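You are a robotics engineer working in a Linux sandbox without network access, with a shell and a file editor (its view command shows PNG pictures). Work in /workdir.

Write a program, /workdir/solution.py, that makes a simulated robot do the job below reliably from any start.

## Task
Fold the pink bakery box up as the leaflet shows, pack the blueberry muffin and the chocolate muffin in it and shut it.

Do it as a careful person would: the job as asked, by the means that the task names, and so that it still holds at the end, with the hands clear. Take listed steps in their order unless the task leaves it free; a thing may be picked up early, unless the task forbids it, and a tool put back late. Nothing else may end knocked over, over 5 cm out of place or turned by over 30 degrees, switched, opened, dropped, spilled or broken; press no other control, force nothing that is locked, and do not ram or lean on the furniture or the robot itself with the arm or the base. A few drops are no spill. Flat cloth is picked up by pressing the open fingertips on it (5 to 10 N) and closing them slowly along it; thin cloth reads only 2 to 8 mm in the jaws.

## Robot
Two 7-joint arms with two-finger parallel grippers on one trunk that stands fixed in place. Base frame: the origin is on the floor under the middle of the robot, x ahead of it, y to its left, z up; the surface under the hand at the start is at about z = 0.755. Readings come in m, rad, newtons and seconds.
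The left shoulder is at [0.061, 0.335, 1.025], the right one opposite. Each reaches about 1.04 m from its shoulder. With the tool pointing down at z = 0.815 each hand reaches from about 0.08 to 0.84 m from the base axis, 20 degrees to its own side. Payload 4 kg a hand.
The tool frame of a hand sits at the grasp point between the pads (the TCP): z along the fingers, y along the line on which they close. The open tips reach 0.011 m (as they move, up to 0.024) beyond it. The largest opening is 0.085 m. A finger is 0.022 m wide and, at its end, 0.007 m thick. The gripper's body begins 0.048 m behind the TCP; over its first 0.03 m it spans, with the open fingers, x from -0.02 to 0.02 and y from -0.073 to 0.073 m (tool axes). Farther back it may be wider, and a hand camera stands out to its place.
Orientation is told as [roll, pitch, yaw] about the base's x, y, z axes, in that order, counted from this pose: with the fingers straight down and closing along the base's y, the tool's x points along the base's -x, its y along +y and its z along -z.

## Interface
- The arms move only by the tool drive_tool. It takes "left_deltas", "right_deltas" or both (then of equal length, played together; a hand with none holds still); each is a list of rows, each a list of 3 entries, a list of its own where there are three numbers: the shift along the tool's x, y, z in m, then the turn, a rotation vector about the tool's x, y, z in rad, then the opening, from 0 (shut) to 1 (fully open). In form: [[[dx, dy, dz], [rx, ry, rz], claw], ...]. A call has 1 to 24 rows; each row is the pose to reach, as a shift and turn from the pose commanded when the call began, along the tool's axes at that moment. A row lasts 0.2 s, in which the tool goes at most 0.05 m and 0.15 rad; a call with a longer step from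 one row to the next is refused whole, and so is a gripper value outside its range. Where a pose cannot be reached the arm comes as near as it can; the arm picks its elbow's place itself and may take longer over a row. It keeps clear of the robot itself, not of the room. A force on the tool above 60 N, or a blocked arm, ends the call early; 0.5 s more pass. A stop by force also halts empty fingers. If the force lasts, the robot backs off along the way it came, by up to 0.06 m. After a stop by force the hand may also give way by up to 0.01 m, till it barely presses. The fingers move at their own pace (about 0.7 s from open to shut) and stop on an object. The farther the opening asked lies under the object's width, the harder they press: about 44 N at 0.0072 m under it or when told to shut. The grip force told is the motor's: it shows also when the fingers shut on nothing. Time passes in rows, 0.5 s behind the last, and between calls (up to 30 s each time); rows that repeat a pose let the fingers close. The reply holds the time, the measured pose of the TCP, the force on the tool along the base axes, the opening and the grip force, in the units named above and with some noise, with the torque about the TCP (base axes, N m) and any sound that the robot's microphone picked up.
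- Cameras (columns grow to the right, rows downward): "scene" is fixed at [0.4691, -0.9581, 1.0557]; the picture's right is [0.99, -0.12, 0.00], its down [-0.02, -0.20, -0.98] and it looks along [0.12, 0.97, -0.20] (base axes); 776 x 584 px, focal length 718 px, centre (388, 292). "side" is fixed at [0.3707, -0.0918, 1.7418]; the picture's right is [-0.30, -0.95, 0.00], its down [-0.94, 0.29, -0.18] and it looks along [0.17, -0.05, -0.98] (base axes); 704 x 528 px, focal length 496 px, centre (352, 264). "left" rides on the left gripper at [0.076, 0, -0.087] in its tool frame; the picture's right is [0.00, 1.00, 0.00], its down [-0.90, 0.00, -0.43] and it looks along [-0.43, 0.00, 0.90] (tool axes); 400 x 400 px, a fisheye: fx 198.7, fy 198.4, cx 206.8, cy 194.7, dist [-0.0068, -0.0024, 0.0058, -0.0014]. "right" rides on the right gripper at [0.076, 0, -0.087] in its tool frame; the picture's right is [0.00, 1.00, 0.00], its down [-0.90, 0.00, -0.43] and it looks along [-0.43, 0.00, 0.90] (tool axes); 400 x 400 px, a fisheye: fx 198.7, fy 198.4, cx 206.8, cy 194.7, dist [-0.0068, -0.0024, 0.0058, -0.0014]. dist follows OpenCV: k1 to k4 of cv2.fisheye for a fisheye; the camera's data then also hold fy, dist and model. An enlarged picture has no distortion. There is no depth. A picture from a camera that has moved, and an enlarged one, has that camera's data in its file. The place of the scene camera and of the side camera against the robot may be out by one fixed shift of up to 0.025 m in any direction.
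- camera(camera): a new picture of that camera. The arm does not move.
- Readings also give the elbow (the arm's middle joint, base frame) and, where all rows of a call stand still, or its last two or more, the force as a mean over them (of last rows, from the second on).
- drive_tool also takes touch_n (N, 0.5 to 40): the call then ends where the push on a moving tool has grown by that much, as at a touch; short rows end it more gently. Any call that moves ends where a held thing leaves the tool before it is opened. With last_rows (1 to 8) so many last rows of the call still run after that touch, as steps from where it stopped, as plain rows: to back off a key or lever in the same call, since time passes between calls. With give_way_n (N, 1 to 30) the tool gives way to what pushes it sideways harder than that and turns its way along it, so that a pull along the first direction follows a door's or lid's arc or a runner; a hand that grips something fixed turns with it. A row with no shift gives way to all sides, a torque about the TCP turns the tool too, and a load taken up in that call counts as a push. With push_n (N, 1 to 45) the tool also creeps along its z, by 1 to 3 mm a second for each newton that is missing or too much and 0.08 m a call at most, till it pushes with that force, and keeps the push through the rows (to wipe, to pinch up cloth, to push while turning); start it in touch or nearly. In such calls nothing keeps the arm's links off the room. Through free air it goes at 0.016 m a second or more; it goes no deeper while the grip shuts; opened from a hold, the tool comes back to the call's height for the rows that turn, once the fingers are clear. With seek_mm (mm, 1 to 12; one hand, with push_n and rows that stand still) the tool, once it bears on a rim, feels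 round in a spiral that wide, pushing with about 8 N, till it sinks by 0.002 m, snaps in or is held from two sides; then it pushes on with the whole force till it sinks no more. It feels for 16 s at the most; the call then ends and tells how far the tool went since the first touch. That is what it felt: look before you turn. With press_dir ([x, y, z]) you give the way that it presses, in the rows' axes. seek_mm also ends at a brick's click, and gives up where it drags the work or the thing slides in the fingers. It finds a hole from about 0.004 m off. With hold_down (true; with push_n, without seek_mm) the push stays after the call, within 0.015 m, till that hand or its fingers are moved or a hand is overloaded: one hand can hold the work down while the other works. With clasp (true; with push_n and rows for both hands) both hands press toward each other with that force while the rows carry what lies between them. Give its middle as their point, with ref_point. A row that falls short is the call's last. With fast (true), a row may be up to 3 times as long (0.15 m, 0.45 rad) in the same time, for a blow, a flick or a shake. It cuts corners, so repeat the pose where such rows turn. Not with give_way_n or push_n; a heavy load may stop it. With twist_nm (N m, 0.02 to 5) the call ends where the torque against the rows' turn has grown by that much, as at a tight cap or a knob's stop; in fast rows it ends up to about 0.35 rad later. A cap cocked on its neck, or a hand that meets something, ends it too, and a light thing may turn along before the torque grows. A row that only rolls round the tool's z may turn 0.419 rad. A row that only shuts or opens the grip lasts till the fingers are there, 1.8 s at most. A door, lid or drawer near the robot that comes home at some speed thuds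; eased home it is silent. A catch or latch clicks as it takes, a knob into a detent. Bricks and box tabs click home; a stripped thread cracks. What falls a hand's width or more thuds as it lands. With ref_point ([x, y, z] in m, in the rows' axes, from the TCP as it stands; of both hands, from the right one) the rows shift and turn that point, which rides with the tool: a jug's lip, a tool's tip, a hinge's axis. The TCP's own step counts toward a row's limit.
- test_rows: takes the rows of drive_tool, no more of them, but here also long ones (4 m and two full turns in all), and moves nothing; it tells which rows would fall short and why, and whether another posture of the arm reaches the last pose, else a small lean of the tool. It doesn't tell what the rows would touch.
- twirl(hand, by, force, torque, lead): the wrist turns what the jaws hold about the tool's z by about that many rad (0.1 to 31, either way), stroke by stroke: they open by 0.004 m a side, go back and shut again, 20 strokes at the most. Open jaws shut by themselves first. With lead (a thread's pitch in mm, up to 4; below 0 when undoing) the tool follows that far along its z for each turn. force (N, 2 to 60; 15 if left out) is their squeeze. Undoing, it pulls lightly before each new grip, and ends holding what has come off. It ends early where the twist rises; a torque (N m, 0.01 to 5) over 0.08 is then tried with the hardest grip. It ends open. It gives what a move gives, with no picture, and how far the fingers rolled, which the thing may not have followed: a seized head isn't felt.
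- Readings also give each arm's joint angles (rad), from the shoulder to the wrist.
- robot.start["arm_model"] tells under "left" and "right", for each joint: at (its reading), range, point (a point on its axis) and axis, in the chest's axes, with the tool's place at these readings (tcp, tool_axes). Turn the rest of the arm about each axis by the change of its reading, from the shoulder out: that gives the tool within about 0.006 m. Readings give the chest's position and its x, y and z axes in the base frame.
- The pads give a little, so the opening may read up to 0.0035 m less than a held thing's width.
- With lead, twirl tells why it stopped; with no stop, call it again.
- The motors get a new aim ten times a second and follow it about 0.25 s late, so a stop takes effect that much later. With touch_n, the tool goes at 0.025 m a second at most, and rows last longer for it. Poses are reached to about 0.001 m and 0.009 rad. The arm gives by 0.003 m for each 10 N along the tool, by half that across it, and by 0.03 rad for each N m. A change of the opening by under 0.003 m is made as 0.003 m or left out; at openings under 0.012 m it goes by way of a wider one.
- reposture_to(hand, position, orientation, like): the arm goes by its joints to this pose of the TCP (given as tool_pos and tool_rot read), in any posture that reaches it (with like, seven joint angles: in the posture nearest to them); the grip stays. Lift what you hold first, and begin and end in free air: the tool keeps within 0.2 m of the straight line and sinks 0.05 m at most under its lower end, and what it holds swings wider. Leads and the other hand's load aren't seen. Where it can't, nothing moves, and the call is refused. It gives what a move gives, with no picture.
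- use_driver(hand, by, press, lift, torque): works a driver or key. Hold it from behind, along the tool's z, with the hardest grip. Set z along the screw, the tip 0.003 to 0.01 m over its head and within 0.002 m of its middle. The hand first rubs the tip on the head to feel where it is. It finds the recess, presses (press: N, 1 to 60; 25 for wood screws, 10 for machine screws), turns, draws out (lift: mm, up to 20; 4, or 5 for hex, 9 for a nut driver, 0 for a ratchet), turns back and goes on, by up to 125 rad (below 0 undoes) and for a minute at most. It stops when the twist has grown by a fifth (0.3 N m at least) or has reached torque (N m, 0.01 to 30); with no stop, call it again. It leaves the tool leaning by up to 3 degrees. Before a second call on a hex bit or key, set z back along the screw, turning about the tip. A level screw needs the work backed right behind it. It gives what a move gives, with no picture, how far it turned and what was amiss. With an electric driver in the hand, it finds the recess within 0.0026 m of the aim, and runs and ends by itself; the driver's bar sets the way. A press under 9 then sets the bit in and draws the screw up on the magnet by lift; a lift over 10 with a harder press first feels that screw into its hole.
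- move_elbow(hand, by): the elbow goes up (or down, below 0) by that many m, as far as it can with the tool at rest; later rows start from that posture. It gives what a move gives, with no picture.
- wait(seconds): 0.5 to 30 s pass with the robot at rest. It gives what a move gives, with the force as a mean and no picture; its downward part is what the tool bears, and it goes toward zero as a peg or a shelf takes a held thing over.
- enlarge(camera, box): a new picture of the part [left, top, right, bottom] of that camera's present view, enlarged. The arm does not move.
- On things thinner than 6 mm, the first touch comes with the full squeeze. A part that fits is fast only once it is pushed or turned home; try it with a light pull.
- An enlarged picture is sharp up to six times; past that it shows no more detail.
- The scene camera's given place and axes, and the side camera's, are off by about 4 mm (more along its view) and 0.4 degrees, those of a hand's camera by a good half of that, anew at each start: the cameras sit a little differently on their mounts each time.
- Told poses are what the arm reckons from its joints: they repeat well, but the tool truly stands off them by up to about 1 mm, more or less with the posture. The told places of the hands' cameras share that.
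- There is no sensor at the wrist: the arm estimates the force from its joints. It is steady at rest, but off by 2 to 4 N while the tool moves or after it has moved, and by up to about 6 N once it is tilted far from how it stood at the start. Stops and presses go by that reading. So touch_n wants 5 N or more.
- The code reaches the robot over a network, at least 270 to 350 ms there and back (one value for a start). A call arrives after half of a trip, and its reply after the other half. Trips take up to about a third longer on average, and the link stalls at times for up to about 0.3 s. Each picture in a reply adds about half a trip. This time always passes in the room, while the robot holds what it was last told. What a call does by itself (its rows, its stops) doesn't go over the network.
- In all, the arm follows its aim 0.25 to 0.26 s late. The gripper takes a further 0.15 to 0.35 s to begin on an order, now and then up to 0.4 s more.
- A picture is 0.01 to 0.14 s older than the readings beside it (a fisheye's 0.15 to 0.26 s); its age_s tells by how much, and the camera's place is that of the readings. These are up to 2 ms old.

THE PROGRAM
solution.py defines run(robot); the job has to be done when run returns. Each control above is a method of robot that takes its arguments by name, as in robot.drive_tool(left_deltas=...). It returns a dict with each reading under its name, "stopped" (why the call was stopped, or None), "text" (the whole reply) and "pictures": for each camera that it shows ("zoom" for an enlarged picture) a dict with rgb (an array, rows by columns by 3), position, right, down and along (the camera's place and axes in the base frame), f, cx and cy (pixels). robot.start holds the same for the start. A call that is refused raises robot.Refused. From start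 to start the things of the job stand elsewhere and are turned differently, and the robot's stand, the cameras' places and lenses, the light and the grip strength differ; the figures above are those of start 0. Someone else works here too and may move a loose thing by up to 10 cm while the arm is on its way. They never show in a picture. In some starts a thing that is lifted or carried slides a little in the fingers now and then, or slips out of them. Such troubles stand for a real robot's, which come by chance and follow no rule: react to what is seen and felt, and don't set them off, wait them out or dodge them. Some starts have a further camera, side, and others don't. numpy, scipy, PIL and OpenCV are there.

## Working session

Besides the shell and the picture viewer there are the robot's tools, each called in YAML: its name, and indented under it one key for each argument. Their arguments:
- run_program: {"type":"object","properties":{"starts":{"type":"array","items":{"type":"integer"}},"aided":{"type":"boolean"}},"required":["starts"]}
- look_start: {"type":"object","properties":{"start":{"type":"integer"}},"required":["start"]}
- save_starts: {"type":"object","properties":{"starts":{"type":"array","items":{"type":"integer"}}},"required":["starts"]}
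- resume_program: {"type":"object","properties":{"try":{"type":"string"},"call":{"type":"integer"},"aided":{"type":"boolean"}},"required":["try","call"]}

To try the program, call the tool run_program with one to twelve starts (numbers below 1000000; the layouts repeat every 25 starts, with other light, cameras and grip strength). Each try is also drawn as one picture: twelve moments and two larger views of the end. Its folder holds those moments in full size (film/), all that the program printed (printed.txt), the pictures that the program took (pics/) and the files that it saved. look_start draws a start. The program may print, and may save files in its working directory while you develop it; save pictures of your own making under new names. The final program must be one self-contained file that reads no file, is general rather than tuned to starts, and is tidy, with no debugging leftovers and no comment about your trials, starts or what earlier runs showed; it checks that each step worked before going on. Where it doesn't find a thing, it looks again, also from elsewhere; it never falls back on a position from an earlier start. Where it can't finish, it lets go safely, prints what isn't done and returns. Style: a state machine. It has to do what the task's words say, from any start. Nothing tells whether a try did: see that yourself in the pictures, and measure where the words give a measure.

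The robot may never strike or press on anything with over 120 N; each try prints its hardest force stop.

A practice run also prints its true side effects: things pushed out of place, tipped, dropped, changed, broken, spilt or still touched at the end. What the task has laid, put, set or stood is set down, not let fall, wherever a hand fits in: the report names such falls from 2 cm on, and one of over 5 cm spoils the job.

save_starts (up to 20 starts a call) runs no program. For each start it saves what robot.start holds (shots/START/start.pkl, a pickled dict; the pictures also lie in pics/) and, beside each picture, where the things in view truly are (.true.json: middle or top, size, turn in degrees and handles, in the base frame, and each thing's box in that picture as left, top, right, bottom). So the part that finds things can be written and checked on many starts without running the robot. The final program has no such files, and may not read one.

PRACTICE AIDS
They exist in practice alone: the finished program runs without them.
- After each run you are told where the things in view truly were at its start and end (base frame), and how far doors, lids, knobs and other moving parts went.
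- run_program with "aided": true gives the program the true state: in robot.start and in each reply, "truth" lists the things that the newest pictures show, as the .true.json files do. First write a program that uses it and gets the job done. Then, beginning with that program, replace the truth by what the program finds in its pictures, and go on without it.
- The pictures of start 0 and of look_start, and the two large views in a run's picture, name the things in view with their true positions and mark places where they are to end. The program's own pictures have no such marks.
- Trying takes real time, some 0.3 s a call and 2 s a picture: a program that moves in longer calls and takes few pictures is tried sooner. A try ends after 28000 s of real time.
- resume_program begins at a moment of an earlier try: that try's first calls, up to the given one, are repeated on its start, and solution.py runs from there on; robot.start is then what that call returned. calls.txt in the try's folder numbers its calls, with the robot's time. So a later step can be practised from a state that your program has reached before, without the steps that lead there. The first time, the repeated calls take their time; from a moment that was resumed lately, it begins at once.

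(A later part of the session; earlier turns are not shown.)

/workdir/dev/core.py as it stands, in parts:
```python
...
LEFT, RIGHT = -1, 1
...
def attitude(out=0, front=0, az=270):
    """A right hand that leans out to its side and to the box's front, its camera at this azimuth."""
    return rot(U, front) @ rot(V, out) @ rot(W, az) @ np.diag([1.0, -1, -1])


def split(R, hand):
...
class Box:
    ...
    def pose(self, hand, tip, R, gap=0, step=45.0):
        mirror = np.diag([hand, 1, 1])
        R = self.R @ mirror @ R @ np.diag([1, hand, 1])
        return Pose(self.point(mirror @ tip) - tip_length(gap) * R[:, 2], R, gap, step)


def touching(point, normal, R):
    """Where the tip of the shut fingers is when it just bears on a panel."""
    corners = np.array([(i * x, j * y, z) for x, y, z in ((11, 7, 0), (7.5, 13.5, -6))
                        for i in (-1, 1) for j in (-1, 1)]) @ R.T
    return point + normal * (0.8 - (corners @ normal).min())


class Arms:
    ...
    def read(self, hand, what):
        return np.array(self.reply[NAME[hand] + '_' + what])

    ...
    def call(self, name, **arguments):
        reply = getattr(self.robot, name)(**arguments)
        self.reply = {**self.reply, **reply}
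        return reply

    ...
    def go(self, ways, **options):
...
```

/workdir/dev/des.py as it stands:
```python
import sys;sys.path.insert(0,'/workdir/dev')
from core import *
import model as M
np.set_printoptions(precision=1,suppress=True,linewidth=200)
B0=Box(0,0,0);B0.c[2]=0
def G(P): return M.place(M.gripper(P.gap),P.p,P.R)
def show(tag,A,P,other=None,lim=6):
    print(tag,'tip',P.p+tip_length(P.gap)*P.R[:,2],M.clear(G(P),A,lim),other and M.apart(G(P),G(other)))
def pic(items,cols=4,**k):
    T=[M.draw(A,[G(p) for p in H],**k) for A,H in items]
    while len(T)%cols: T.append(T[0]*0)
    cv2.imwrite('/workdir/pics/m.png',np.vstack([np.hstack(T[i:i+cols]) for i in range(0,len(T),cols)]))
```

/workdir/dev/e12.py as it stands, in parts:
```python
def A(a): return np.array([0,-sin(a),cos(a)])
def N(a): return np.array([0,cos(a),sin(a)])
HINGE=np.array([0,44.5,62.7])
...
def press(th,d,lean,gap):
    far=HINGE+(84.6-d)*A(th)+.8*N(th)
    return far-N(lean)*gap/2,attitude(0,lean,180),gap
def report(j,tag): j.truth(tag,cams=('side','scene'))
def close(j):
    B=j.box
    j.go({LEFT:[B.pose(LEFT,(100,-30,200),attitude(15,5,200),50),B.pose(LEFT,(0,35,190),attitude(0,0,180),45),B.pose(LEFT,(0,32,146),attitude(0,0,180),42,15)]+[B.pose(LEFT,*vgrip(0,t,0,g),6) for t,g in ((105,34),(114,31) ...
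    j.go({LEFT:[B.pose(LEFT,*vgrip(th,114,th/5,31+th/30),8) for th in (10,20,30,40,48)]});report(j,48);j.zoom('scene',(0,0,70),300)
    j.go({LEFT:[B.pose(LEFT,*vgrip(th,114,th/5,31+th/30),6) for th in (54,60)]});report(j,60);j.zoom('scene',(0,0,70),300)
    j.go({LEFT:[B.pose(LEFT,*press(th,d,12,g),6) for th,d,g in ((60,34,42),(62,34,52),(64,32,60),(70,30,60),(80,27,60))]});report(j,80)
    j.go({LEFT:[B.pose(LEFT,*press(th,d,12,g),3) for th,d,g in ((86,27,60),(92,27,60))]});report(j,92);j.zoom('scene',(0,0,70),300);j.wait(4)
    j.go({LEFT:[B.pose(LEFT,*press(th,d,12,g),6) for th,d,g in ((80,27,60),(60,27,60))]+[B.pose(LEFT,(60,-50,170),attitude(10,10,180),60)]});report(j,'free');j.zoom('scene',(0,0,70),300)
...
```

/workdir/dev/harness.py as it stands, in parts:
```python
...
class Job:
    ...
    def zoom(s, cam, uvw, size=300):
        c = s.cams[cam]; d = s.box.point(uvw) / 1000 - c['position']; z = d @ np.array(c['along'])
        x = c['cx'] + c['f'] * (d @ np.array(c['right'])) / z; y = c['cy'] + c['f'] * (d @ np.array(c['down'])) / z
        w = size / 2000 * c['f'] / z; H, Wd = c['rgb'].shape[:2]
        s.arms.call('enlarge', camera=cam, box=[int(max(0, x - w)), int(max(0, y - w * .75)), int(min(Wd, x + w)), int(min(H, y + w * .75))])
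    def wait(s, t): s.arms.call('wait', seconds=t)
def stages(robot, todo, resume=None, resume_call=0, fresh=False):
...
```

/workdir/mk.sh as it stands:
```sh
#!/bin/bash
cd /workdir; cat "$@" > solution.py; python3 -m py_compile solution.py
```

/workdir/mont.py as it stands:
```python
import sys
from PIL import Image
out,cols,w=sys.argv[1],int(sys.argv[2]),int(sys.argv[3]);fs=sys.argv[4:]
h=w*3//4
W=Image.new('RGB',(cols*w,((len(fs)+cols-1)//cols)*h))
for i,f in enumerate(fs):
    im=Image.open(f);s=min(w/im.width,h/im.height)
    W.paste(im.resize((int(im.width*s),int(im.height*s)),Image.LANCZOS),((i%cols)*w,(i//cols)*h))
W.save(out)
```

View /workdir/pics/m.png

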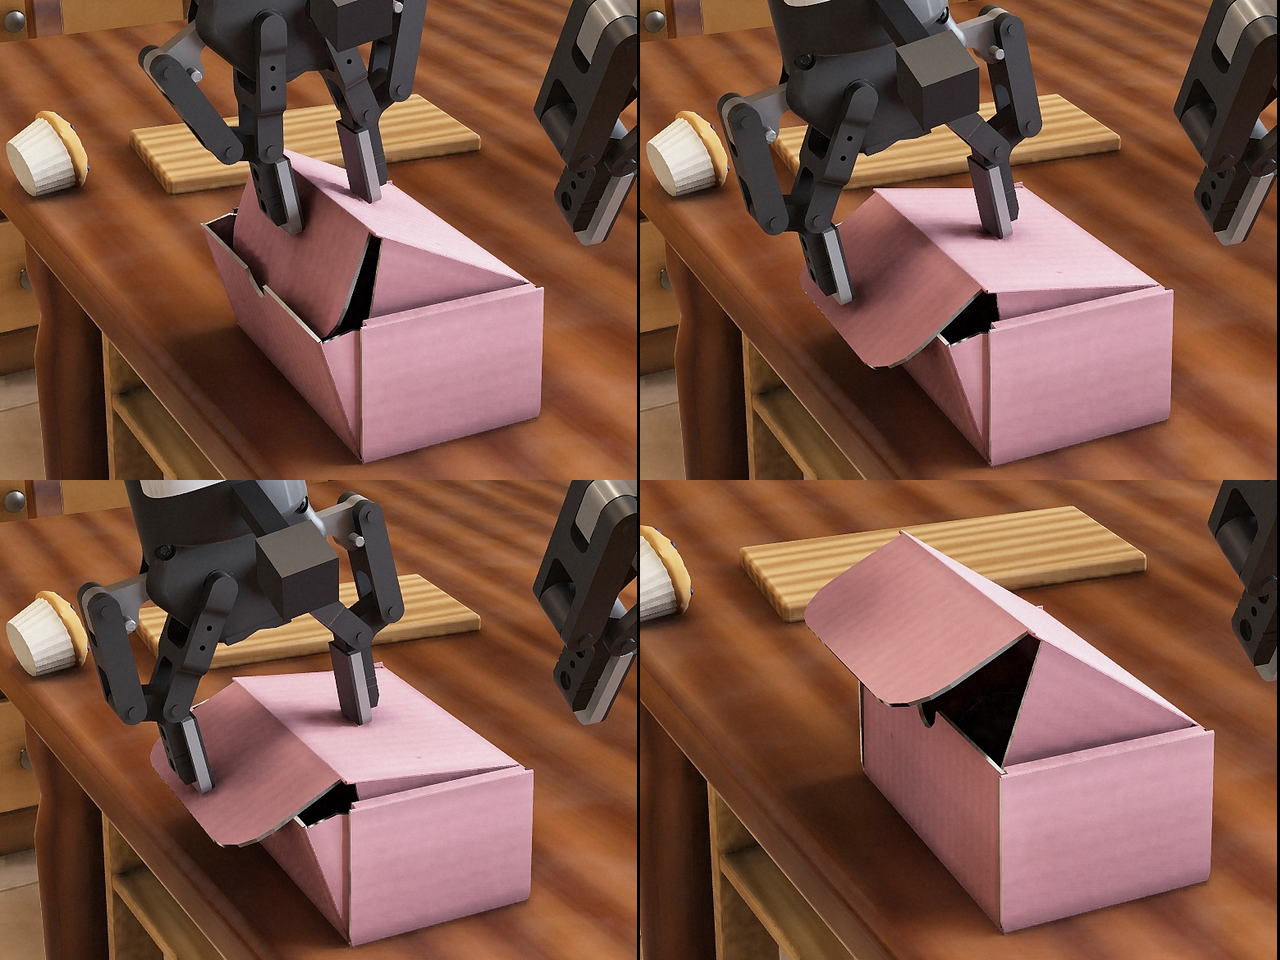

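```bash
cd /workdir; python - <<'E'
s=open('dev/e12.py').read().split('def close')[0]
s+='''
def pinch(th,t,d,lean):
    P=HINGE+84.6*A(th);near=P+d*A(th+t)+.8*N(th+t);y=N(lean)
    gap=((P+.8*N(th)-near)@N(th))/(y@N(th)) if th+t-lean>90 else (P+.8*y-near)@y
    return near+y*gap/2,attitude(0,lean,180),gap
def at(B,x,step): return B.pose(LEFT,x[0]-8*U,x[1],x[2],step)
STOP=attitude(55,-8,270)
def backstop(d): return touching(np.array([52,44+d,42]),V,STOP)
PINCH=[(0,t,33,0) for t in (60,70,80,90,100,108,113)]+[(th,113,d,le) for th,d,le in ((10,33,2),(20,32,5),(30,31,8),(40,29,10),(48,28,12),(54,27,12))]+[(60,111,25,12),(65,109,23,12),(70,106,21,12)]
PRESS=[(70,38,8,46),(70,38,4,56),(70,38,2,68),(70,38,2,80),(72,38,3,80),(80,38,8,80),(86,38,12,80),(92,38,14,80),(95,38,14,80)]
def close(j):
    B=j.box
    j.go({RIGHT:[B.pose(RIGHT,backstop(20)+(80,0,50),STOP),B.pose(RIGHT,backstop(15),STOP,0,25),B.pose(RIGHT,backstop(0),STOP,0,6)]})
    first=at(B,pinch(0,55,33,0),20)
    j.go({LEFT:[B.pose(LEFT,(100,-10,220),attitude(15,5,200),50),first._replace(p=first.p+45*W,step=45),first._replace(p=first.p+8*W)]+[at(B,pinch(*x),7) for x in PINCH[:7]]});report(j,0)
    j.go({LEFT:[at(B,pinch(*x),8) for x in PINCH[7:12]]});report(j,48);j.zoom('scene',(0,0,70),300)
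    j.go({LEFT:[at(B,pinch(*x),6) for x in PINCH[12:]]});report(j,70);j.zoom('scene',(0,0,70),300)
    j.go({LEFT:[at(B,press(*x),6) for x in PRESS[:4]+PRESS[3:4]*3]});report(j,'let go');j.zoom('scene',(0,0,70),300)
    j.go({LEFT:[at(B,press(*x),4) for x in PRESS[4:]]});report(j,92);j.zoom('scene',(0,0,70),300)
    j.go({LEFT:[at(B,press(95,38,14,g),3) for g in (72,64,56,50,46,43,43,43)]});report(j,'pushed');j.wait(4)
    j.go({LEFT:[at(B,press(th,38,14,56),6) for th in (95,95,95,95,80,60)]+[B.pose(LEFT,(60,-30,170),attitude(10,10,180),60)]});report(j,'free')
    j.go({RIGHT:[B.pose(RIGHT,backstop(15),STOP,0,10),B.pose(RIGHT,backstop(20)+(80,0,50),STOP)]});j.wait(20);report(j,'later');j.zoom('scene',(0,0,50),260)
def run(robot): stages(robot,[close],('036_start22','close'),222)
'''
open('dev/e15.py','w').write(s)
E
cat > t.py <<'E'
import sys;sys.path.insert(0,'dev')
from des import *
exec(open('dev/e15.py').read().split('def close')[0])
F=dict(fw=88,bw=89,rfe=89,lfe=89,rbe=89,lbe=89,row=90,low=90,rwt=84,lwt=84,riw=96,liw=96,rlw=95,llw=95)
S=B0.pose(RIGHT,backstop(0),STOP)
show('stop',dict(F,tf=65),S)
for x in PINCH[::2]+PINCH[-1:]:
    P=at(B0,pinch(*x),5);show((x,round(P.gap)),dict(F,l=x[0],tf=x[1]),P,S)
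for x in PRESS:
    P=at(B0,press(*x),5);show(x,dict(F,l=x[0],tf=88,fw=71),P,S)
P=at(B0,press(95,38,14,43),5);show(x,dict(F,l=92,tf=88,fw=91),P,S)
E
python t.py; ./mk.sh dev/core.py dev/harness.py dev/e15.py
```

```text
stop tip [52.  56.5 42. ] {'bw': (-0.1, 'pad-'), 'l': (2.9, 'pad+'), 'rbe': (1.4, 'pad-'), 'rlw': (3.3, 'pad+'), 'row': (1.5, 'pad-'), 'rwt': (5.9, 'pad+'), 'riw': (4.9, 'pad-')} None
((0, 60, 33, 0), 29) tip [  8.   30.8 164.5] {'tf': (-3.2, 'pad+')} (71.7, 'pad-', 'cpl+')
((0, 80, 33, 0), 33) tip [  8.   28.7 153.8] {'l': (5.7, 'pad-'), 'tf': (-1.9, 'pad+')} (68.4, 'pad-', 'cpl+')
((0, 100, 33, 0), 33) tip [  8.   28.6 142.4] {'l': (-1.6, 'pad-'), 'tf': (-1.6, 'pad-')} (65.0, 'pad-', 'cpl+')
((0, 113, 33, 0), 31) tip [  8.   29.6 135.1] {'l': (-1.6, 'pad-'), 'tf': (-1.6, 'pad-')} (62.8, 'pad-', 'cpl+')
((20, 113, 32, 5), 32) tip [  8.    7.4 122.3] {'l': (-1.1, 'pad-'), 'tf': (0.5, 'pad+')} (61.9, 'pad-', 'fol2+')
((40, 113, 29, 10), 32) tip [  8.   -7.9 104.8] {'l': (-0.5, 'pad-'), 'tf': (0.2, 'pad+')} (63.7, 'pad-', 'fol2+')
((54, 113, 27, 12), 35) tip [  8.  -13.7  89.9] {'l': (-0.2, 'pad-'), 'tf': (0.5, 'pad+')} (63.1, 'pad-', 'hull+')
((65, 109, 23, 12), 38) tip [  8.  -16.8  79.6] {'l': (-0.7, 'pad-'), 'tf': (0.3, 'pad+')} (59.0, 'pad-', 'fol+')
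((70, 106, 21, 12), 40) tip [  8.  -17.7  74.9] {'l': (-0.4, 'pad-'), 'tf': (0.1, 'pad+')} (56.9, 'pad-', 'fol+')
(70, 38, 8, 46) tip [  8.  -21.8  76.2] {'l': (-0.1, 'pad-'), 'tf': (0.7, 'pad+')} (57.4, 'pad-', 'pad+')
(70, 38, 4, 56) tip [  8.  -26.9  77.4] {'l': (-0.1, 'pad-')} (57.1, 'pad-', 'pad+')
(70, 38, 2, 68) tip [  8.  -33.   78.2] {'l': (-0.2, 'pad-')} (56.9, 'pad-', 'pad+')
(70, 38, 2, 80) tip [  8. -39.  78.] {'l': (-0.2, 'pad-')} (56.9, 'pad-', 'pad+')
(72, 38, 3, 80) tip [  8.  -39.5  75.8] {'l': (-0.2, 'pad-')} (56.6, 'pad-', 'pad+')
(80, 38, 8, 80) tip [  8.  -40.9  66. ] {'l': (-0.3, 'pad-')} (53.1, 'cam', 'cam')
(86, 38, 12, 80) tip [  8.  -41.1  58.4] {'l': (-0.3, 'pad-')} (51.3, 'cam', 'cam')
(92, 38, 14, 80) tip [  8.  -40.9  52.2] {'l': (-0.4, 'pad-')} (49.9, 'cam', 'cam')
(95, 38, 14, 80) tip [  8.  -40.8  49.8] {'l': (-0.5, 'pad-')} (48.8, 'cam', 'cam')
(95, 38, 14, 80) tip [  8.  -22.9  54.2] {'fw': (0.4, 'pad+'), 'l': (-2.8, 'pad-'), 'tf': (2.7, 'pad+')} (49.0, 'cam', 'cam')
```

resume_program:
  try: "036_start22"
  call: 222
  aided: true

```text
start 22: the program ran to its end; ended at 493 s after 32 calls; force stops 0; side effects: none; picture: runs/037_start22/film.png
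truly, at the start (base frame, m): pink bakery box middle [0.506, -0.135, 0.756], turned -91.0 degrees; blueberry muffin middle [0.478, 0.162, 0.787], turned 84.0 degrees; pink bakery box inside top [0.51, -0.135, 0.757], turned -91.0 degrees; chocolate muffin middle [0.577, 0.152, 0.787], turned 124.0 degrees; muffin board middle [0.528, 0.157, 0.761], turned -96.0 degrees; pink bakery box right outer wall middle [0.505, -0.242, 0.756], turned to -0.0 degrees (shut 90.0, open 0.0); pink bakery box right wall top middle [0.504, -0.275, 0.756], turned to -0.0 degrees (shut 90.0, open 0.0); pink bakery box right front ear middle [0.432, -0.226, 0.756], turned to -0.0 degrees (shut 90.0, open 0.0); pink bakery box right inner wall middle [0.504, -0.308, 0.756], turned to -0.0 degrees (shut 90.0, open 0.0); pink bakery box right back ear middle [0.577, -0.228, 0.756], turned to 0.0 degrees (shut 90.0, open 0.0); pink bakery box front wall middle [0.432, -0.134, 0.756], turned to 0.0 degrees (shut 90.0, open 0.0); pink bakery box left inner wall middle [0.508, 0.038, 0.756], turned to -0.0 degrees (shut 90.0, open 0.0); pink bakery box back wall middle [0.58, -0.136, 0.756], turned to -0.0 degrees (shut 90.0, open 0.0); pink bakery box right lid wing middle [0.653, -0.227, 0.756], turned to 0.0 degrees (shut 90.0, open 0.0); pink bakery box left wall top middle [0.507, 0.005, 0.756], turned to -0.0 degrees (shut 90.0, open 0.0); pink bakery box lid middle [0.654, -0.137, 0.756], turned to -0.0 degrees (shut 90.0, open 0.0)
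truly, at the end (base frame, m): pink bakery box middle [0.412, -0.151, 0.756], turned -96.0 degrees; blueberry muffin middle [0.352, 0.165, 0.778], turned 93.0 degrees; chocolate muffin middle [0.429, -0.123, 0.777], turned 122.0 degrees; pink bakery box tuck flap middle [0.357, -0.145, 0.845], turned to 59.1 degrees (shut 90.0, open 0.0); pink bakery box right wall top middle [0.405, -0.224, 0.818], turned to 83.1 degrees (shut 90.0, open 0.0); pink bakery box lid middle [0.417, -0.151, 0.838], turned to 59.9 degrees (shut 90.0, open 0.0); pink bakery box left lid wing middle [0.413, -0.085, 0.819], turned to 95.6 degrees (shut 90.0, open 0.0); pink bakery box right lid wing middle [0.4, -0.215, 0.819], turned to 96.7 degrees (shut 90.0, open 0.0); pink bakery box left wall top middle [0.42, -0.077, 0.818], turned to 83.9 degrees (shut 90.0, open 0.0); pink bakery box right outer wall middle [0.405, -0.226, 0.787], turned to 89.6 degrees (shut 90.0, open 0.0); pink bakery box right inner wall middle [0.405, -0.221, 0.788], turned to 96.2 degrees (shut 90.0, open 0.0); pink bakery box left front ear middle [0.365, -0.072, 0.789], turned to 89.4 degrees (shut 90.0, open 0.0); pink bakery box left outer wall middle [0.42, -0.075, 0.787], turned to 89.6 degrees (shut 90.0, open 0.0); pink bakery box right front ear middle [0.351, -0.219, 0.789], turned to 89.3 degrees (shut 90.0, open 0.0); pink bakery box back wall middle [0.455, -0.155, 0.787], turned to 91.2 degrees (shut 90.0, open 0.0); pink bakery box front wall middle [0.345, -0.144, 0.775], turned to 38.5 degrees (shut 90.0, open 0.0)
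truly, parts that move: pink bakery box right outer wall turns from 90 (shut) to 0 (open) degrees: -0 at the start, -0 to 89.6 on the way, 89.6 at the end; pink bakery box right wall top turns from 90 (shut) to 0 (open) degrees: -0 at the start, -0 to 83.1 on the way, 83.1 at the end; pink bakery box right front ear turns from 90 (shut) to 0 (open) degrees: -0 at the start, -0 to 89.3 on the way, 89.3 at the end; pink bakery box right inner wall turns from 90 (shut) to 0 (open) degrees: -0 at the start, -0 to 96.6 on the way, 96.2 at the end; pink bakery box right back ear turns from 90 (shut) to 0 (open) degrees: 0 at the start, 0 to 0 on the way, 0 at the end; pink bakery box front wall turns from 90 (shut) to 0 (open) degrees: 0 at the start, 0 to 90.9 on the way, 38.5 at the end; pink bakery box left inner wall turns from 90 (shut) to 0 (open) degrees: -0 at the start, -0 to 96.8 on the way, 95.4 at the end; pink bakery box back wall turns from 90 (shut) to 0 (open) degrees: -0 at the start, -0 to 91.2 on the way, 91.2 at the end
== close call 222 t 426.0
[226] 0 bw=89 fw=87 l=4 liw=95 llw=96 lwt=84 rfe=89 riw=96 rlw=97 row=90 rwt=83 tf=114 | [0. 0. 1.] (-93.0, 0) F [-1.5  0.3  2.6] [ 1.1 -2.8 -0.8]
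[229] 48 bw=91 fw=87 l=45 liw=95 llw=96 lwt=84 rfe=89 riw=96 rlw=97 row=90 rwt=83 tf=114 | [-0.1  1.   1. ] (-93.0, 0) F [1.  0.8 2.3] [ 0.3 -2.3 -0.2]
[233] 70 bw=91 fw=91 l=70 lfe=89 liw=95 llw=96 lwt=84 riw=96 rlw=97 row=90 rwt=83 tf=110 | [-0.1  1.   1. ] (-93.0, 0) F [-2.2  0.5  2.4] [ 0.8 -2.9 -0.7]
[237] let go bw=91 fw=60 l=66 lfe=89 llw=96 lwt=84 rfe=89 riw=96 rlw=97 row=90 rwt=83 tf=76 | [ 0.2 -4.   1. ] (-94.0, 0) F [1.8 0.2 0.5] [ 0.  -2.3  0.1]
[241] 92 bw=91 fw=26 l=94 lfe=89 liw=95 llw=96 lwt=84 riw=96 rlw=97 row=90 rwt=83 tf=26 | [ 0.3 -5.   1. ] (-94.0, 0) F [-0.7  2.9  4. ] [ 0.  -2.   0.2]
[245] pushed bw=91 fw=17 l=96 liw=95 llw=96 low=90 lwt=84 riw=96 rlw=97 row=90 rwt=83 tf=34 | [-0.1  2.   1. ] (-93.0, 0) F [-2.1  0.9  0.4] [ 1.9 -3.3 -0.4]
[249] free bw=91 fw=38 l=60 lbe=89 llw=96 lwt=84 rfe=89 riw=96 rlw=97 row=90 rwt=83 tf=59 | [-2.2  2.9  1. ] (-96.0, 0) F [ 0.1 -0.8 -3. ] [ 0.3 -2.3 -1.4]
[253] later l=60 lbe=89 lfe=89 liw=95 llw=96 low=90 lwt=84 riw=96 rlw=97 row=90 rwt=83 tf=59 | [-2.2  2.9  1. ] (-96.0, 0) F [ 0.1 -0.3 -2.7] [ 0.8 -1.7 -1.9]
== end call 254 t 491.1
```

```bash
cd /workdir; python mont.py pics/m.png 3 480 $(ls runs/037_start22/pics/*_zoom.png | tail -5)
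```

```text
(no output)
```

View /workdir/pics/m.png

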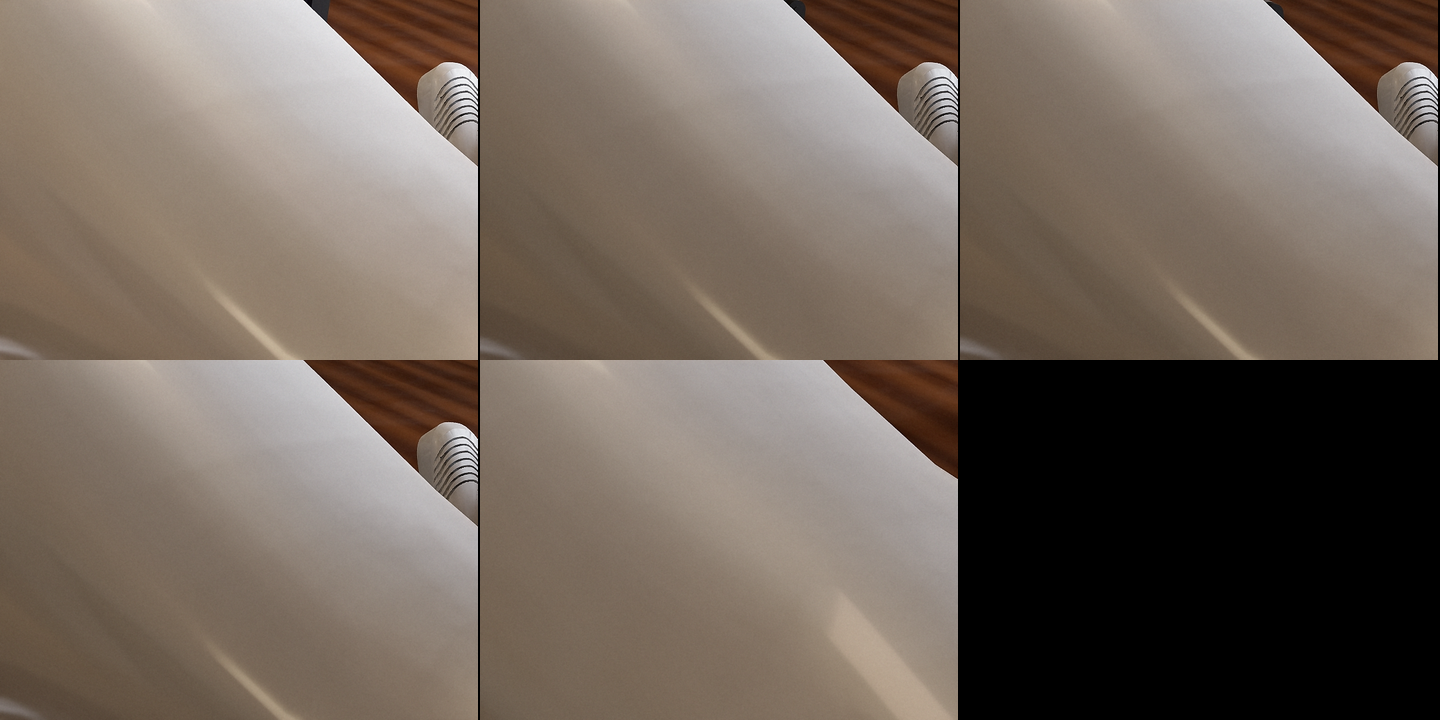

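```bash
cd /workdir; python - <<'E'
s=open('dev/e15.py').read().split('def close')[0]
s+='''
FORE=attitude(55,3,270)
def backing(d): return touching(np.array([52,-43.5-d,42]),-V,FORE)
def close(j):
    B=j.box;look=lambda:j.arms.call('camera',camera='right')
    j.go({RIGHT:[B.pose(RIGHT,backstop(8),STOP,0,6),B.pose(RIGHT,backstop(8)+(65,0,20),STOP),B.pose(RIGHT,backing(14)+(65,0,20),FORE),B.pose(RIGHT,backing(14),FORE,0,25),B.pose(RIGHT,backing(0),FORE,0,6)]});report(j,'backed');look()
    j.go({LEFT:[at(B,press(*x),6) for x in PRESS[:3]+PRESS[2:3]*3]});report(j,'let go');look()
    j.go({LEFT:[at(B,press(th,38,2,68),4) for th in (75,80,86,92,95)]});report(j,92);look();j.wait(4)
    j.go({LEFT:[at(B,press(th,38,2,68),6) for th in (80,60)]+[B.pose(LEFT,(60,-30,170),attitude(10,10,180),60)]});report(j,'free');look()
    j.go({RIGHT:[B.pose(RIGHT,backing(15),FORE,0,10),B.pose(RIGHT,backing(20)+(80,0,50),FORE)]});report(j,'off');j.wait(20);report(j,'later');look();j.zoom('side',(0,0,50),260)
def run(robot):
    j=Job(robot);j.box=Box(409,-153,-93);B=j.box;j.cams=pickle.load(open('/workdir/runs/036_start22/ck_close.pkl','rb'))['cams']
    j.box=B=Box(*pickle.load(open('/workdir/runs/036_start22/ck_close.pkl','rb'))['box'])
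    j.arms.aim={LEFT:at(B,pinch(*PINCH[-1]),5),RIGHT:B.pose(RIGHT,backstop(0),STOP)};close(j)
'''
open('dev/e16.py','w').write(s)
E
./mk.sh dev/core.py dev/harness.py dev/e16.py
```

```text
(no output)
```

resume_program:
  try: "037_start22"
  call: 233
  aided: true

```text
start 22: the program ran to its end; ended at 493 s after 25 calls; force stops 0; side effects: none; picture: runs/038_start22/film.png
truly, at the start (base frame, m): pink bakery box middle [0.506, -0.135, 0.756], turned -91.0 degrees; blueberry muffin middle [0.478, 0.162, 0.787], turned 84.0 degrees; pink bakery box inside top [0.51, -0.135, 0.757], turned -91.0 degrees; chocolate muffin middle [0.577, 0.152, 0.787], turned 124.0 degrees; muffin board middle [0.528, 0.157, 0.761], turned -96.0 degrees; pink bakery box right outer wall middle [0.505, -0.242, 0.756], turned to -0.0 degrees (shut 90.0, open 0.0); pink bakery box right wall top middle [0.504, -0.275, 0.756], turned to -0.0 degrees (shut 90.0, open 0.0); pink bakery box right front ear middle [0.432, -0.226, 0.756], turned to -0.0 degrees (shut 90.0, open 0.0); pink bakery box right inner wall middle [0.504, -0.308, 0.756], turned to -0.0 degrees (shut 90.0, open 0.0); pink bakery box right back ear middle [0.577, -0.228, 0.756], turned to 0.0 degrees (shut 90.0, open 0.0); pink bakery box front wall middle [0.432, -0.134, 0.756], turned to 0.0 degrees (shut 90.0, open 0.0); pink bakery box left inner wall middle [0.508, 0.038, 0.756], turned to -0.0 degrees (shut 90.0, open 0.0); pink bakery box back wall middle [0.58, -0.136, 0.756], turned to -0.0 degrees (shut 90.0, open 0.0); pink bakery box right lid wing middle [0.653, -0.227, 0.756], turned to 0.0 degrees (shut 90.0, open 0.0); pink bakery box left wall top middle [0.507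, 0.005, 0.756], turned to -0.0 degrees (shut 90.0, open 0.0); pink bakery box lid middle [0.654, -0.137, 0.756], turned to -0.0 degrees (shut 90.0, open 0.0)
truly, at the end (base frame, m): pink bakery box middle [0.41, -0.154, 0.756], turned -88.0 degrees; blueberry muffin middle [0.352, 0.165, 0.778], turned 93.0 degrees; chocolate muffin middle [0.422, -0.125, 0.777], turned 130.0 degrees; pink bakery box right front ear middle [0.384, -0.228, 0.787], turned to 89.4 degrees (shut 90.0, open 0.0); pink bakery box right wall top middle [0.413, -0.227, 0.818], turned to 83.1 degrees (shut 90.0, open 0.0); pink bakery box left wall top middle [0.407, -0.08, 0.818], turned to 83.9 degrees (shut 90.0, open 0.0); pink bakery box right outer wall middle [0.413, -0.23, 0.787], turned to 89.6 degrees (shut 90.0, open 0.0); pink bakery box right inner wall middle [0.413, -0.224, 0.788], turned to 96.2 degrees (shut 90.0, open 0.0); pink bakery box right lid wing middle [0.413, -0.218, 0.793], turned to 96.8 degrees (shut 90.0, open 0.0); pink bakery box lid middle [0.41, -0.154, 0.816], turned to 91.5 degrees (shut 90.0, open 0.0); pink bakery box left lid wing middle [0.408, -0.088, 0.793], turned to 95.6 degrees (shut 90.0, open 0.0); pink bakery box left inner wall middle [0.407, -0.083, 0.788], turned to 95.4 degrees (shut 90.0, open 0.0); pink bakery box left outer wall middle [0.407, -0.078, 0.787], turned to 89.6 degrees (shut 90.0, open 0.0); pink bakery box front wall middle [0.362, -0.156, 0.786], turned to 82.5 degrees (shut 90.0, open 0.0); pink bakery box tuck flap middle [0.368, -0.155, 0.786], turned to 88.0 degrees (shut 90.0, open 0.0); pink bakery box back wall middle [0.453, -0.152, 0.787], turned to 91.2 degrees (shut 90.0, open 0.0)
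truly, parts that move: pink bakery box right outer wall turns from 90 (shut) to 0 (open) degrees: -0 at the start, -0 to 89.6 on the way, 89.6 at the end; pink bakery box right wall top turns from 90 (shut) to 0 (open) degrees: -0 at the start, -0 to 83.1 on the way, 83.1 at the end; pink bakery box right front ear turns from 90 (shut) to 0 (open) degrees: -0 at the start, -0 to 89.4 on the way, 89.4 at the end; pink bakery box right inner wall turns from 90 (shut) to 0 (open) degrees: -0 at the start, -0 to 96.3 on the way, 96.2 at the end; pink bakery box right back ear turns from 90 (shut) to 0 (open) degrees: 0 at the start, 0 to 0 on the way, 0 at the end; pink bakery box front wall turns from 90 (shut) to 0 (open) degrees: 0 at the start, 0 to 90.9 on the way, 82.5 at the end; pink bakery box left inner wall turns from 90 (shut) to 0 (open) degrees: -0 at the start, -0 to 95.4 on the way, 95.4 at the end; pink bakery box back wall turns from 90 (shut) to 0 (open) degrees: -0 at the start, -0 to 91.2 on the way, 91.2 at the end
[3] backed bw=91 fw=91 l=70 lfe=89 liw=95 llw=96 low=90 lwt=84 riw=96 rlw=97 row=90 rwt=83 tf=108 | [-0.2  3.   1. ] (-93.0, 0) F [0.2 0.7 0.1] [ 1.1 -1.6 -1.7]
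[7] let go bw=91 fw=81 l=69 llw=96 low=90 lwt=84 riw=96 rlw=97 row=90 rwt=83 tf=100 | [0.9 1.1 1. ] (-88.0, 0) F [3.1 0.4 0.6] [ 0.7 -2.2 -1.1]
[11] 92 bw=91 fw=82 l=92 llw=96 low=90 lwt=84 rfe=89 riw=96 rlw=97 row=90 rwt=83 tf=88 | [0.9 1.1 1. ] (-88.0, 0) F [-0.3  1.9  6.4] [ 1.3 -1.8 -1.1]
[16] free bw=91 fw=82 l=92 liw=95 llw=96 low=90 lwt=84 rfe=89 riw=96 rlw=97 row=90 rwt=83 tf=88 | [0.9 1.1 1. ] (-88.0, 0) F [ 0.1 -0.1 -2.3] [ 0.6 -1.8 -1.1]
[20] off bw=91 fw=82 l=92 liw=95 llw=96 low=90 lwt=84 rfe=89 riw=96 rlw=97 row=90 rwt=83 tf=88 | [0.9 1.1 1. ] (-88.0, 0) F [-0.3 -0.6 -2.2] [ 1.5 -0.3 -0.9]
[23] later bw=91 fw=82 l=92 liw=95 llw=96 low=90 lwt=84 rfe=89 riw=96 rlw=97 row=90 rwt=83 tf=88 | [0.9 1.1 1. ] (-88.0, 0) F [-0.3 -0.6 -2.2] [ 1.7  0.  -1.1]
```

```bash
cd /workdir; python mont.py pics/m.png 3 450 $(ls runs/038_start22/pics/*_right.png | tail -5) $(ls runs/038_start22/pics/*_zoom.png | tail -1)
```

```text
(no output)
```

View /workdir/pics/m.png

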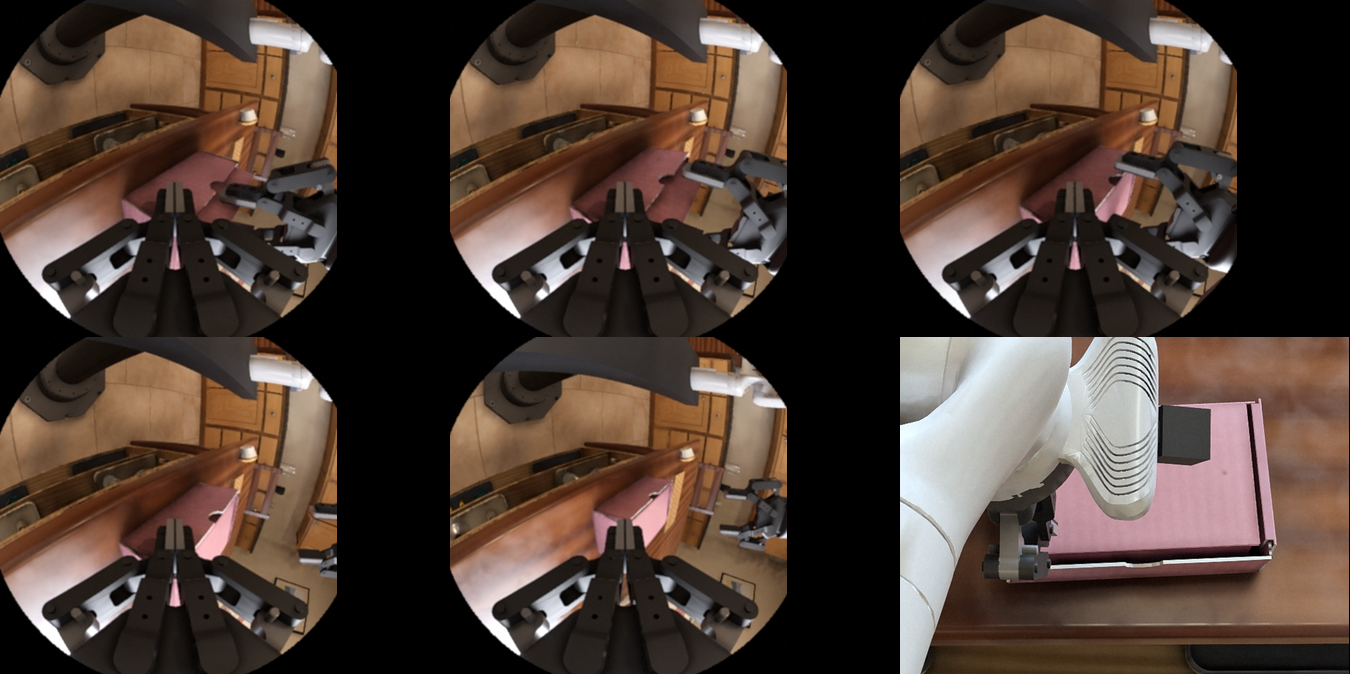

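```bash
cd /workdir; cat summ.py; python summ.py | head -42; cat top2.py; cat edge.py | head -40; cat mont.py
```

```text
import json,sys,glob,pickle
import numpy as np
for s in range(40):
    T={}
    for f in sorted(glob.glob(f'shots/{s}/pics/*.true.json')):
        for t in json.load(open(f))['things']:
            t.pop('box',None);T[t['name']]=t
    d=pickle.load(open(f'shots/{s}/start.pkl','rb'))
    b=T.get('pink bakery box'); m=T.get('muffin board')
    print(s,'box',b['centre'],b['size'],b['yaw'],'board',m and (m['centre'][:2],m['yaw']),[ (n[:4],T[n]['centre'][:2],T[n]['size']) for n in T if 'muffin' in n and 'board' not in n], list(d['pictures']), [n for n in T if 'muffin' not in n and 'pink' not in n])
0 box [0.513, -0.275, 0.756] [0.151, 0.087, 0.002] -46.0 board ([0.542, 0.056], -117.0) [('blue', [0.497, 0.079], [0.054, 0.054, 0.04]), ('choc', [0.586, 0.033], [0.054, 0.054, 0.04])] ['scene', 'right', 'left', 'side'] []
1 box [0.437, -0.045, 0.756] [0.151, 0.087, 0.002] -103.0 board ([0.559, 0.207], 73.0) [('blue', [0.607, 0.192], [0.054, 0.054, 0.04]), ('choc', [0.511, 0.221], [0.054, 0.054, 0.04])] ['scene', 'right', 'left', 'side'] []
2 box [0.542, -0.097, 0.756] [0.151, 0.087, 0.002] -108.0 board None [('blue', [0.65, 0.065], [0.054, 0.054, 0.04]), ('choc', [0.651, 0.165], [0.054, 0.054, 0.04])] ['scene', 'right', 'left', 'side'] []
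3 box [0.556, -0.213, 0.756] [0.151, 0.087, 0.002] -96.0 board ([0.584, 0.131], -125.0) [('blue', [0.543, 0.16], [0.054, 0.054, 0.04]), ('choc', [0.625, 0.102], [0.054, 0.054, 0.04])] ['scene', 'right', 'left', 'side'] []
4 box [0.472, -0.221, 0.756] [0.151, 0.087, 0.002] -149.0 board ([0.52, 0.104], -99.0) [('blue', [0.47, 0.112], [0.054, 0.054, 0.04]), ('choc', [0.569, 0.097], [0.054, 0.054, 0.04])] ['scene', 'right', 'left', 'side'] []
5 box [0.549, -0.154, 0.756] [0.151, 0.087, 0.002] -65.0 board ([0.61, 0.191], -21.0) [('blue', [0.592, 0.144], [0.054, 0.054, 0.04]), ('choc', [0.627, 0.238], [0.054, 0.054, 0.04])] ['scene', 'right', 'left', 'side'] []
6 box [0.509, -0.11, 0.756] [0.151, 0.087, 0.002] -111.0 board ([0.637, 0.196], 78.0) [('blue', [0.686, 0.186], [0.054, 0.054, 0.04]), ('choc', [0.588, 0.206], [0.054, 0.054, 0.04])] ['scene', 'right', 'left', 'side'] []
7 box [0.645, -0.171, 0.756] [0.151, 0.087, 0.002] -67.0 board ([0.692, 0.124], -77.0) [('blue', [0.643, 0.113], [0.054, 0.054, 0.04]), ('choc', [0.74, 0.135], [0.054, 0.054, 0.04])] ['scene', 'right', 'left', 'side'] []
8 box [0.499, -0.185, 0.756] [0.151, 0.087, 0.002] -68.0 board ([0.599, 0.194], -137.0) [('blue', [0.564, 0.231], [0.054, 0.054, 0.04]), ('choc', [0.633, 0.158], [0.054, 0.054, 0.04])] ['scene', 'right', 'left', 'side'] []
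9 box [0.545, -0.127, 0.756] [0.151, 0.087, 0.002] -34.0 board ([0.587, 0.167], 113.0) [('blue', [0.633, 0.186], [0.054, 0.054, 0.04]), ('choc', [0.541, 0.147], [0.054, 0.054, 0.04])] ['scene', 'right', 'left', 'side'] []
10 box [0.46, -0.143, 0.756] [0.151, 0.087, 0.002] -51.0 board ([0.517, 0.183], -64.0) [('blue', [0.472, 0.162], [0.054, 0.054, 0.04]), ('choc', [0.563, 0.205], [0.054, 0.054, 0.04])] ['scene', 'right', 'left', 'side'] []
11 box [0.492, -0.184, 0.756] [0.151, 0.087, 0.002] -79.0 board ([0.521, 0.182], -99.0) [('blue', [0.472, 0.189], [0.054, 0.054, 0.04]), ('choc', [0.57, 0.174], [0.054, 0.054, 0.04])] ['scene', 'right', 'left', 'side'] []
12 box [0.498, -0.123, 0.756] [0.151, 0.087, 0.002] -74.0 board ([0.521, 0.186], 47.0) [('blue', [0.558, 0.152], [0.054, 0.054, 0.04]), ('choc', [0.485, 0.22], [0.054, 0.054, 0.04])] ['scene', 'right', 'left', 'side'] []
13 box [0.45, -0.239, 0.756] [0.151, 0.087, 0.002] -110.0 board ([0.533, 0.043], -75.0) [('blue', [0.485, 0.03], [0.054, 0.054, 0.04]), ('choc', [0.581, 0.055], [0.054, 0.054, 0.04])] ['scene', 'right', 'left', 'side'] []
14 box [0.462, -0.096, 0.756] [0.151, 0.087, 0.002] -115.0 board None [('blue', [0.572, 0.134], [0.054, 0.054, 0.04]), ('choc', [0.579, 0.234], [0.054, 0.054, 0.04])] ['scene', 'right', 'left', 'side'] []
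15 box [0.523, -0.042, 0.756] [0.151, 0.087, 0.002] -109.0 board ([0.617, 0.242], -118.0) [('blue', [0.573, 0.266], [0.054, 0.054, 0.04]), ('choc', [0.661, 0.219], [0.054, 0.054, 0.04])] ['scene', 'right', 'left', 'side'] []
16 box [0.501, -0.112, 0.756] [0.151, 0.087, 0.002] -78.0 board ([0.499, 0.197], 142.0) [('blue', [0.53, 0.237], [0.054, 0.054, 0.04]), ('choc', [0.468, 0.158], [0.054, 0.054, 0.04])] ['scene', 'right', 'left', 'side'] []
17 box [0.471, -0.234, 0.756] [0.151, 0.087, 0.002] -110.0 board ([0.572, 0.131], 5.0) [('blue', [0.577, 0.081], [0.054, 0.054, 0.04]), ('choc', [0.568, 0.181], [0.054, 0.054, 0.04])] ['scene', 'right', 'left', 'side'] []
18 box [0.45, -0.042, 0.756] [0.151, 0.087, 0.002] -90.0 board ([0.502, 0.218], 113.0) [('blue', [0.548, 0.237], [0.054, 0.054, 0.04]), ('choc', [0.456, 0.199], [0.054, 0.054, 0.04])] ['scene', 'right', 'left', 'side'] []
19 box [0.474, -0.151, 0.756] [0.151, 0.087, 0.002] -80.0 board ([0.579, 0.128], -96.0) [('blue', [0.53, 0.133], [0.054, 0.054, 0.04]), ('choc', [0.629, 0.122], [0.054, 0.054, 0.04])] ['scene', 'right', 'left', 'side'] []
20 box [0.471, -0.134, 0.756] [0.151, 0.087, 0.002] -104.0 board ([0.536, 0.158], -95.0) [('blue', [0.486, 0.162], [0.054, 0.054, 0.04]), ('choc', [0.586, 0.154], [0.054, 0.054, 0.04])] ['scene', 'right', 'left', 'side'] []
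21 box [0.486, -0.151, 0.756] [0.151, 0.087, 0.002] -85.0 board ([0.585, 0.137], 132.0) [('blue', [0.622, 0.17], [0.054, 0.054, 0.04]), ('choc', [0.548, 0.103], [0.054, 0.054, 0.04])] ['scene', 'right', 'left', 'side'] []
22 box [0.506, -0.135, 0.756] [0.151, 0.087, 0.002] -91.0 board ([0.528, 0.157], -96.0) [('blue', [0.478, 0.162], [0.054, 0.054, 0.04]), ('choc', [0.577, 0.152], [0.054, 0.054, 0.04])] ['scene', 'right', 'left', 'side'] []
23 box [0.493, -0.063, 0.756] [0.151, 0.087, 0.002] -52.0 board ([0.546, 0.244], -107.0) [('blue', [0.498, 0.259], [0.054, 0.054, 0.04]), ('choc', [0.594, 0.23], [0.054, 0.054, 0.04])] ['scene', 'right', 'left', 'side'] []
24 box [0.485, -0.242, 0.756] [0.151, 0.087, 0.002] -60.0 board ([0.533, 0.09], -96.0) [('blue', [0.483, 0.095], [0.054, 0.054, 0.04]), ('choc', [0.583, 0.085], [0.054, 0.054, 0.04])] ['scene', 'right', 'left', 'side'] []
25 box [0.513, -0.275, 0.756] [0.151, 0.087, 0.002] -46.0 board ([0.542, 0.056], -117.0) [('blue', [0.497, 0.079], [0.054, 0.054, 0.04]), ('choc', [0.586, 0.033], [0.054, 0.054, 0.04])] ['scene', 'right', 'left', 'side'] []
26 box [0.437, -0.045, 0.756] [0.151, 0.087, 0.002] -103.0 board ([0.559, 0.207], 73.0) [('blue', [0.607, 0.192], [0.054, 0.054, 0.04]), ('choc', [0.511, 0.221], [0.054, 0.054, 0.04])] ['scene', 'right', 'left', 'side'] []
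27 box [0.542, -0.097, 0.756] [0.151, 0.087, 0.002] -108.0 board None [('blue', [0.65, 0.066], [0.054, 0.054, 0.04]), ('choc', [0.651, 0.165], [0.054, 0.054, 0.04])] ['scene', 'right', 'left', 'side'] []
28 box [0.557, -0.212, 0.756] [0.151, 0.087, 0.002] -96.0 board None [('blue', [0.543, 0.16], [0.054, 0.054, 0.04]), ('choc', [0.625, 0.103], [0.054, 0.054, 0.04])] ['scene', 'right', 'left', 'side'] []
29 box [0.472, -0.221, 0.756] [0.151, 0.087, 0.002] -149.0 board ([0.52, 0.104], -99.0) [('blue', [0.47, 0.112], [0.054, 0.054, 0.04]), ('choc', [0.569, 0.097], [0.054, 0.054, 0.04])] ['scene', 'right', 'left', 'side'] []
30 box [0.549, -0.154, 0.756] [0.151, 0.087, 0.002] -65.0 board ([0.61, 0.191], -21.0) [('blue', [0.592, 0.144], [0.054, 0.054, 0.04]), ('choc', [0.627, 0.238], [0.054, 0.054, 0.04])] ['scene', 'right', 'left', 'side'] []
31 box [0.509, -0.109, 0.756] [0.151, 0.087, 0.002] -111.0 board None [('blue', [0.686, 0.186], [0.054, 0.054, 0.04]), ('choc', [0.588, 0.206], [0.054, 0.054, 0.04])] ['scene', 'right', 'left', 'side'] []
32 box [0.645, -0.171, 0.756] [0.151, 0.087, 0.002] -67.0 board None [('blue', [0.643, 0.113], [0.054, 0.054, 0.04]), ('choc', [0.74, 0.135], [0.054, 0.054, 0.04])] ['scene', 'right', 'left', 'side'] []
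33 box [0.499, -0.185, 0.756] [0.151, 0.087, 0.002] -68.0 board ([0.599, 0.194], -137.0) [('blue', [0.565, 0.231], [0.054, 0.054, 0.04]), ('choc', [0.633, 0.158], [0.054, 0.054, 0.04])] ['scene', 'right', 'left', 'side'] []
34 box [0.545, -0.127, 0.756] [0.151, 0.087, 0.002] -34.0 board None [('blue', [0.633, 0.186], [0.054, 0.054, 0.04]), ('choc', [0.541, 0.147], [0.054, 0.054, 0.04])] ['scene', 'right', 'left', 'side'] []
35 box [0.46, -0.143, 0.756] [0.151, 0.087, 0.002] -51.0 board ([0.517, 0.183], -64.0) [('blue', [0.472, 0.162], [0.054, 0.054, 0.04]), ('choc', [0.563, 0.205], [0.054, 0.054, 0.04])] ['scene', 'right', 'left', 'side'] []
36 box [0.492, -0.184, 0.756] [0.151, 0.087, 0.002] -79.0 board None [('blue', [0.472, 0.19], [0.054, 0.054, 0.04]), ('choc', [0.57, 0.174], [0.054, 0.054, 0.04])] ['scene', 'right', 'left', 'side'] []
37 box [0.498, -0.123, 0.756] [0.151, 0.087, 0.002] -74.0 board ([0.521, 0.186], 47.0) [('blue', [0.558, 0.152], [0.054, 0.054, 0.04]), ('choc', [0.485, 0.22], [0.054, 0.054, 0.04])] ['scene', 'right', 'left', 'side'] []
38 box [0.45, -0.239, 0.756] [0.151, 0.087, 0.002] -110.0 board ([0.533, 0.043], -75.0) [('blue', [0.485, 0.03], [0.054, 0.054, 0.04]), ('choc', [0.581, 0.056], [0.054, 0.054, 0.04])] ['scene', 'right', 'left', 'side'] []
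39 box [0.462, -0.096, 0.756] [0.151, 0.087, 0.002] -115.0 board ([0.576, 0.184], -4.0) [('blue', [0.572, 0.134], [0.054, 0.054, 0.04]), ('choc', [0.579, 0.234], [0.054, 0.054, 0.04])] ['scene', 'right', 'left', 'side'] []
import pickle,numpy as np,cv2,sys
def proj(c,P):
    d=P-c['position'];x=d@np.array(c['right']);y=d@np.array(c['down']);z=d@np.array(c['along'])
    if 'dist' in c:
        r=np.hypot(x,y);t=np.arctan2(r,z);k=c['dist'];s=t*(1+k[0]*t**2+k[1]*t**4+k[2]*t**6+k[3]*t**8)/np.maximum(r,1e-9)
        return c['cx']+c['f']*x*s,c['cy']+c['fy']*y*s
    return c['cx']+c['f']*x/z,c['cy']+c['f']*y/z
T=[]
for s in map(int,sys.argv[1:]):
  for cam in('left','right'):
    c=pickle.load(open(f'shots/{s}/start.pkl','rb'))['pictures'][cam]
    X,Y=np.meshgrid(np.linspace(.8,0.2,301),np.linspace(0.35,-0.5,426),indexing='ij')
    x,y=proj(c,np.stack([X,Y,0*X+.755],-1))
    im=cv2.remap(c['rgb'][...,::-1].copy(),x.astype('f4'),y.astype('f4'),1)
    for g in np.arange(0.3,.5,.02): cv2.line(im,(170,round((.8-g)*500)),(175+5*(round(g*100)%10==0),round((.8-g)*500)),(0,255,0))
    T.append(im)
cv2.imwrite('pics/top.png',np.vstack([np.hstack(T[i:i+2]) for i in range(0,len(T),2)]))
import pickle,numpy as np,cv2,sys
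for s in map(int,sys.argv[1:]):
    c=pickle.load(open(f'shots/{s}/start.pkl','rb'))['pictures']['side']
    X,Y=np.meshgrid(np.linspace(.55,0.25,301),np.linspace(0.2,-0.5,701),indexing='ij')
    d=np.stack([X,Y,0*X+.755],-1)-c['position']
    z=d@np.array(c['along']);x=c['cx']+c['f']*(d@np.array(c['right']))/z;y=c['cy']+c['f']*(d@np.array(c['down']))/z
    im=cv2.remap(c['rgb'].copy(),x.astype('f4'),y.astype('f4'),1).astype(float)
    r=np.median(im[...,1]/(im[...,0]+1),1);g=r[2:]-r[:-2]
    import json
    t=[t for t in json.load(open(f'shots/{s}/pics/000_side.true.json'))['things'] if t['name']=='pink bakery box']
    print(s,550-1-np.argmax(g),t and t[0]['centre'],c['position'])
import sys
from PIL import Image
out,cols,w=sys.argv[1],int(sys.argv[2]),int(sys.argv[3]);fs=sys.argv[4:]
h=w*3//4
W=Image.new('RGB',(cols*w,((len(fs)+cols-1)//cols)*h))
for i,f in enumerate(fs):
    im=Image.open(f);s=min(w/im.width,h/im.height)
    W.paste(im.resize((int(im.width*s),int(im.height*s)),Image.LANCZOS),((i%cols)*w,(i//cols)*h))
W.save(out)
```

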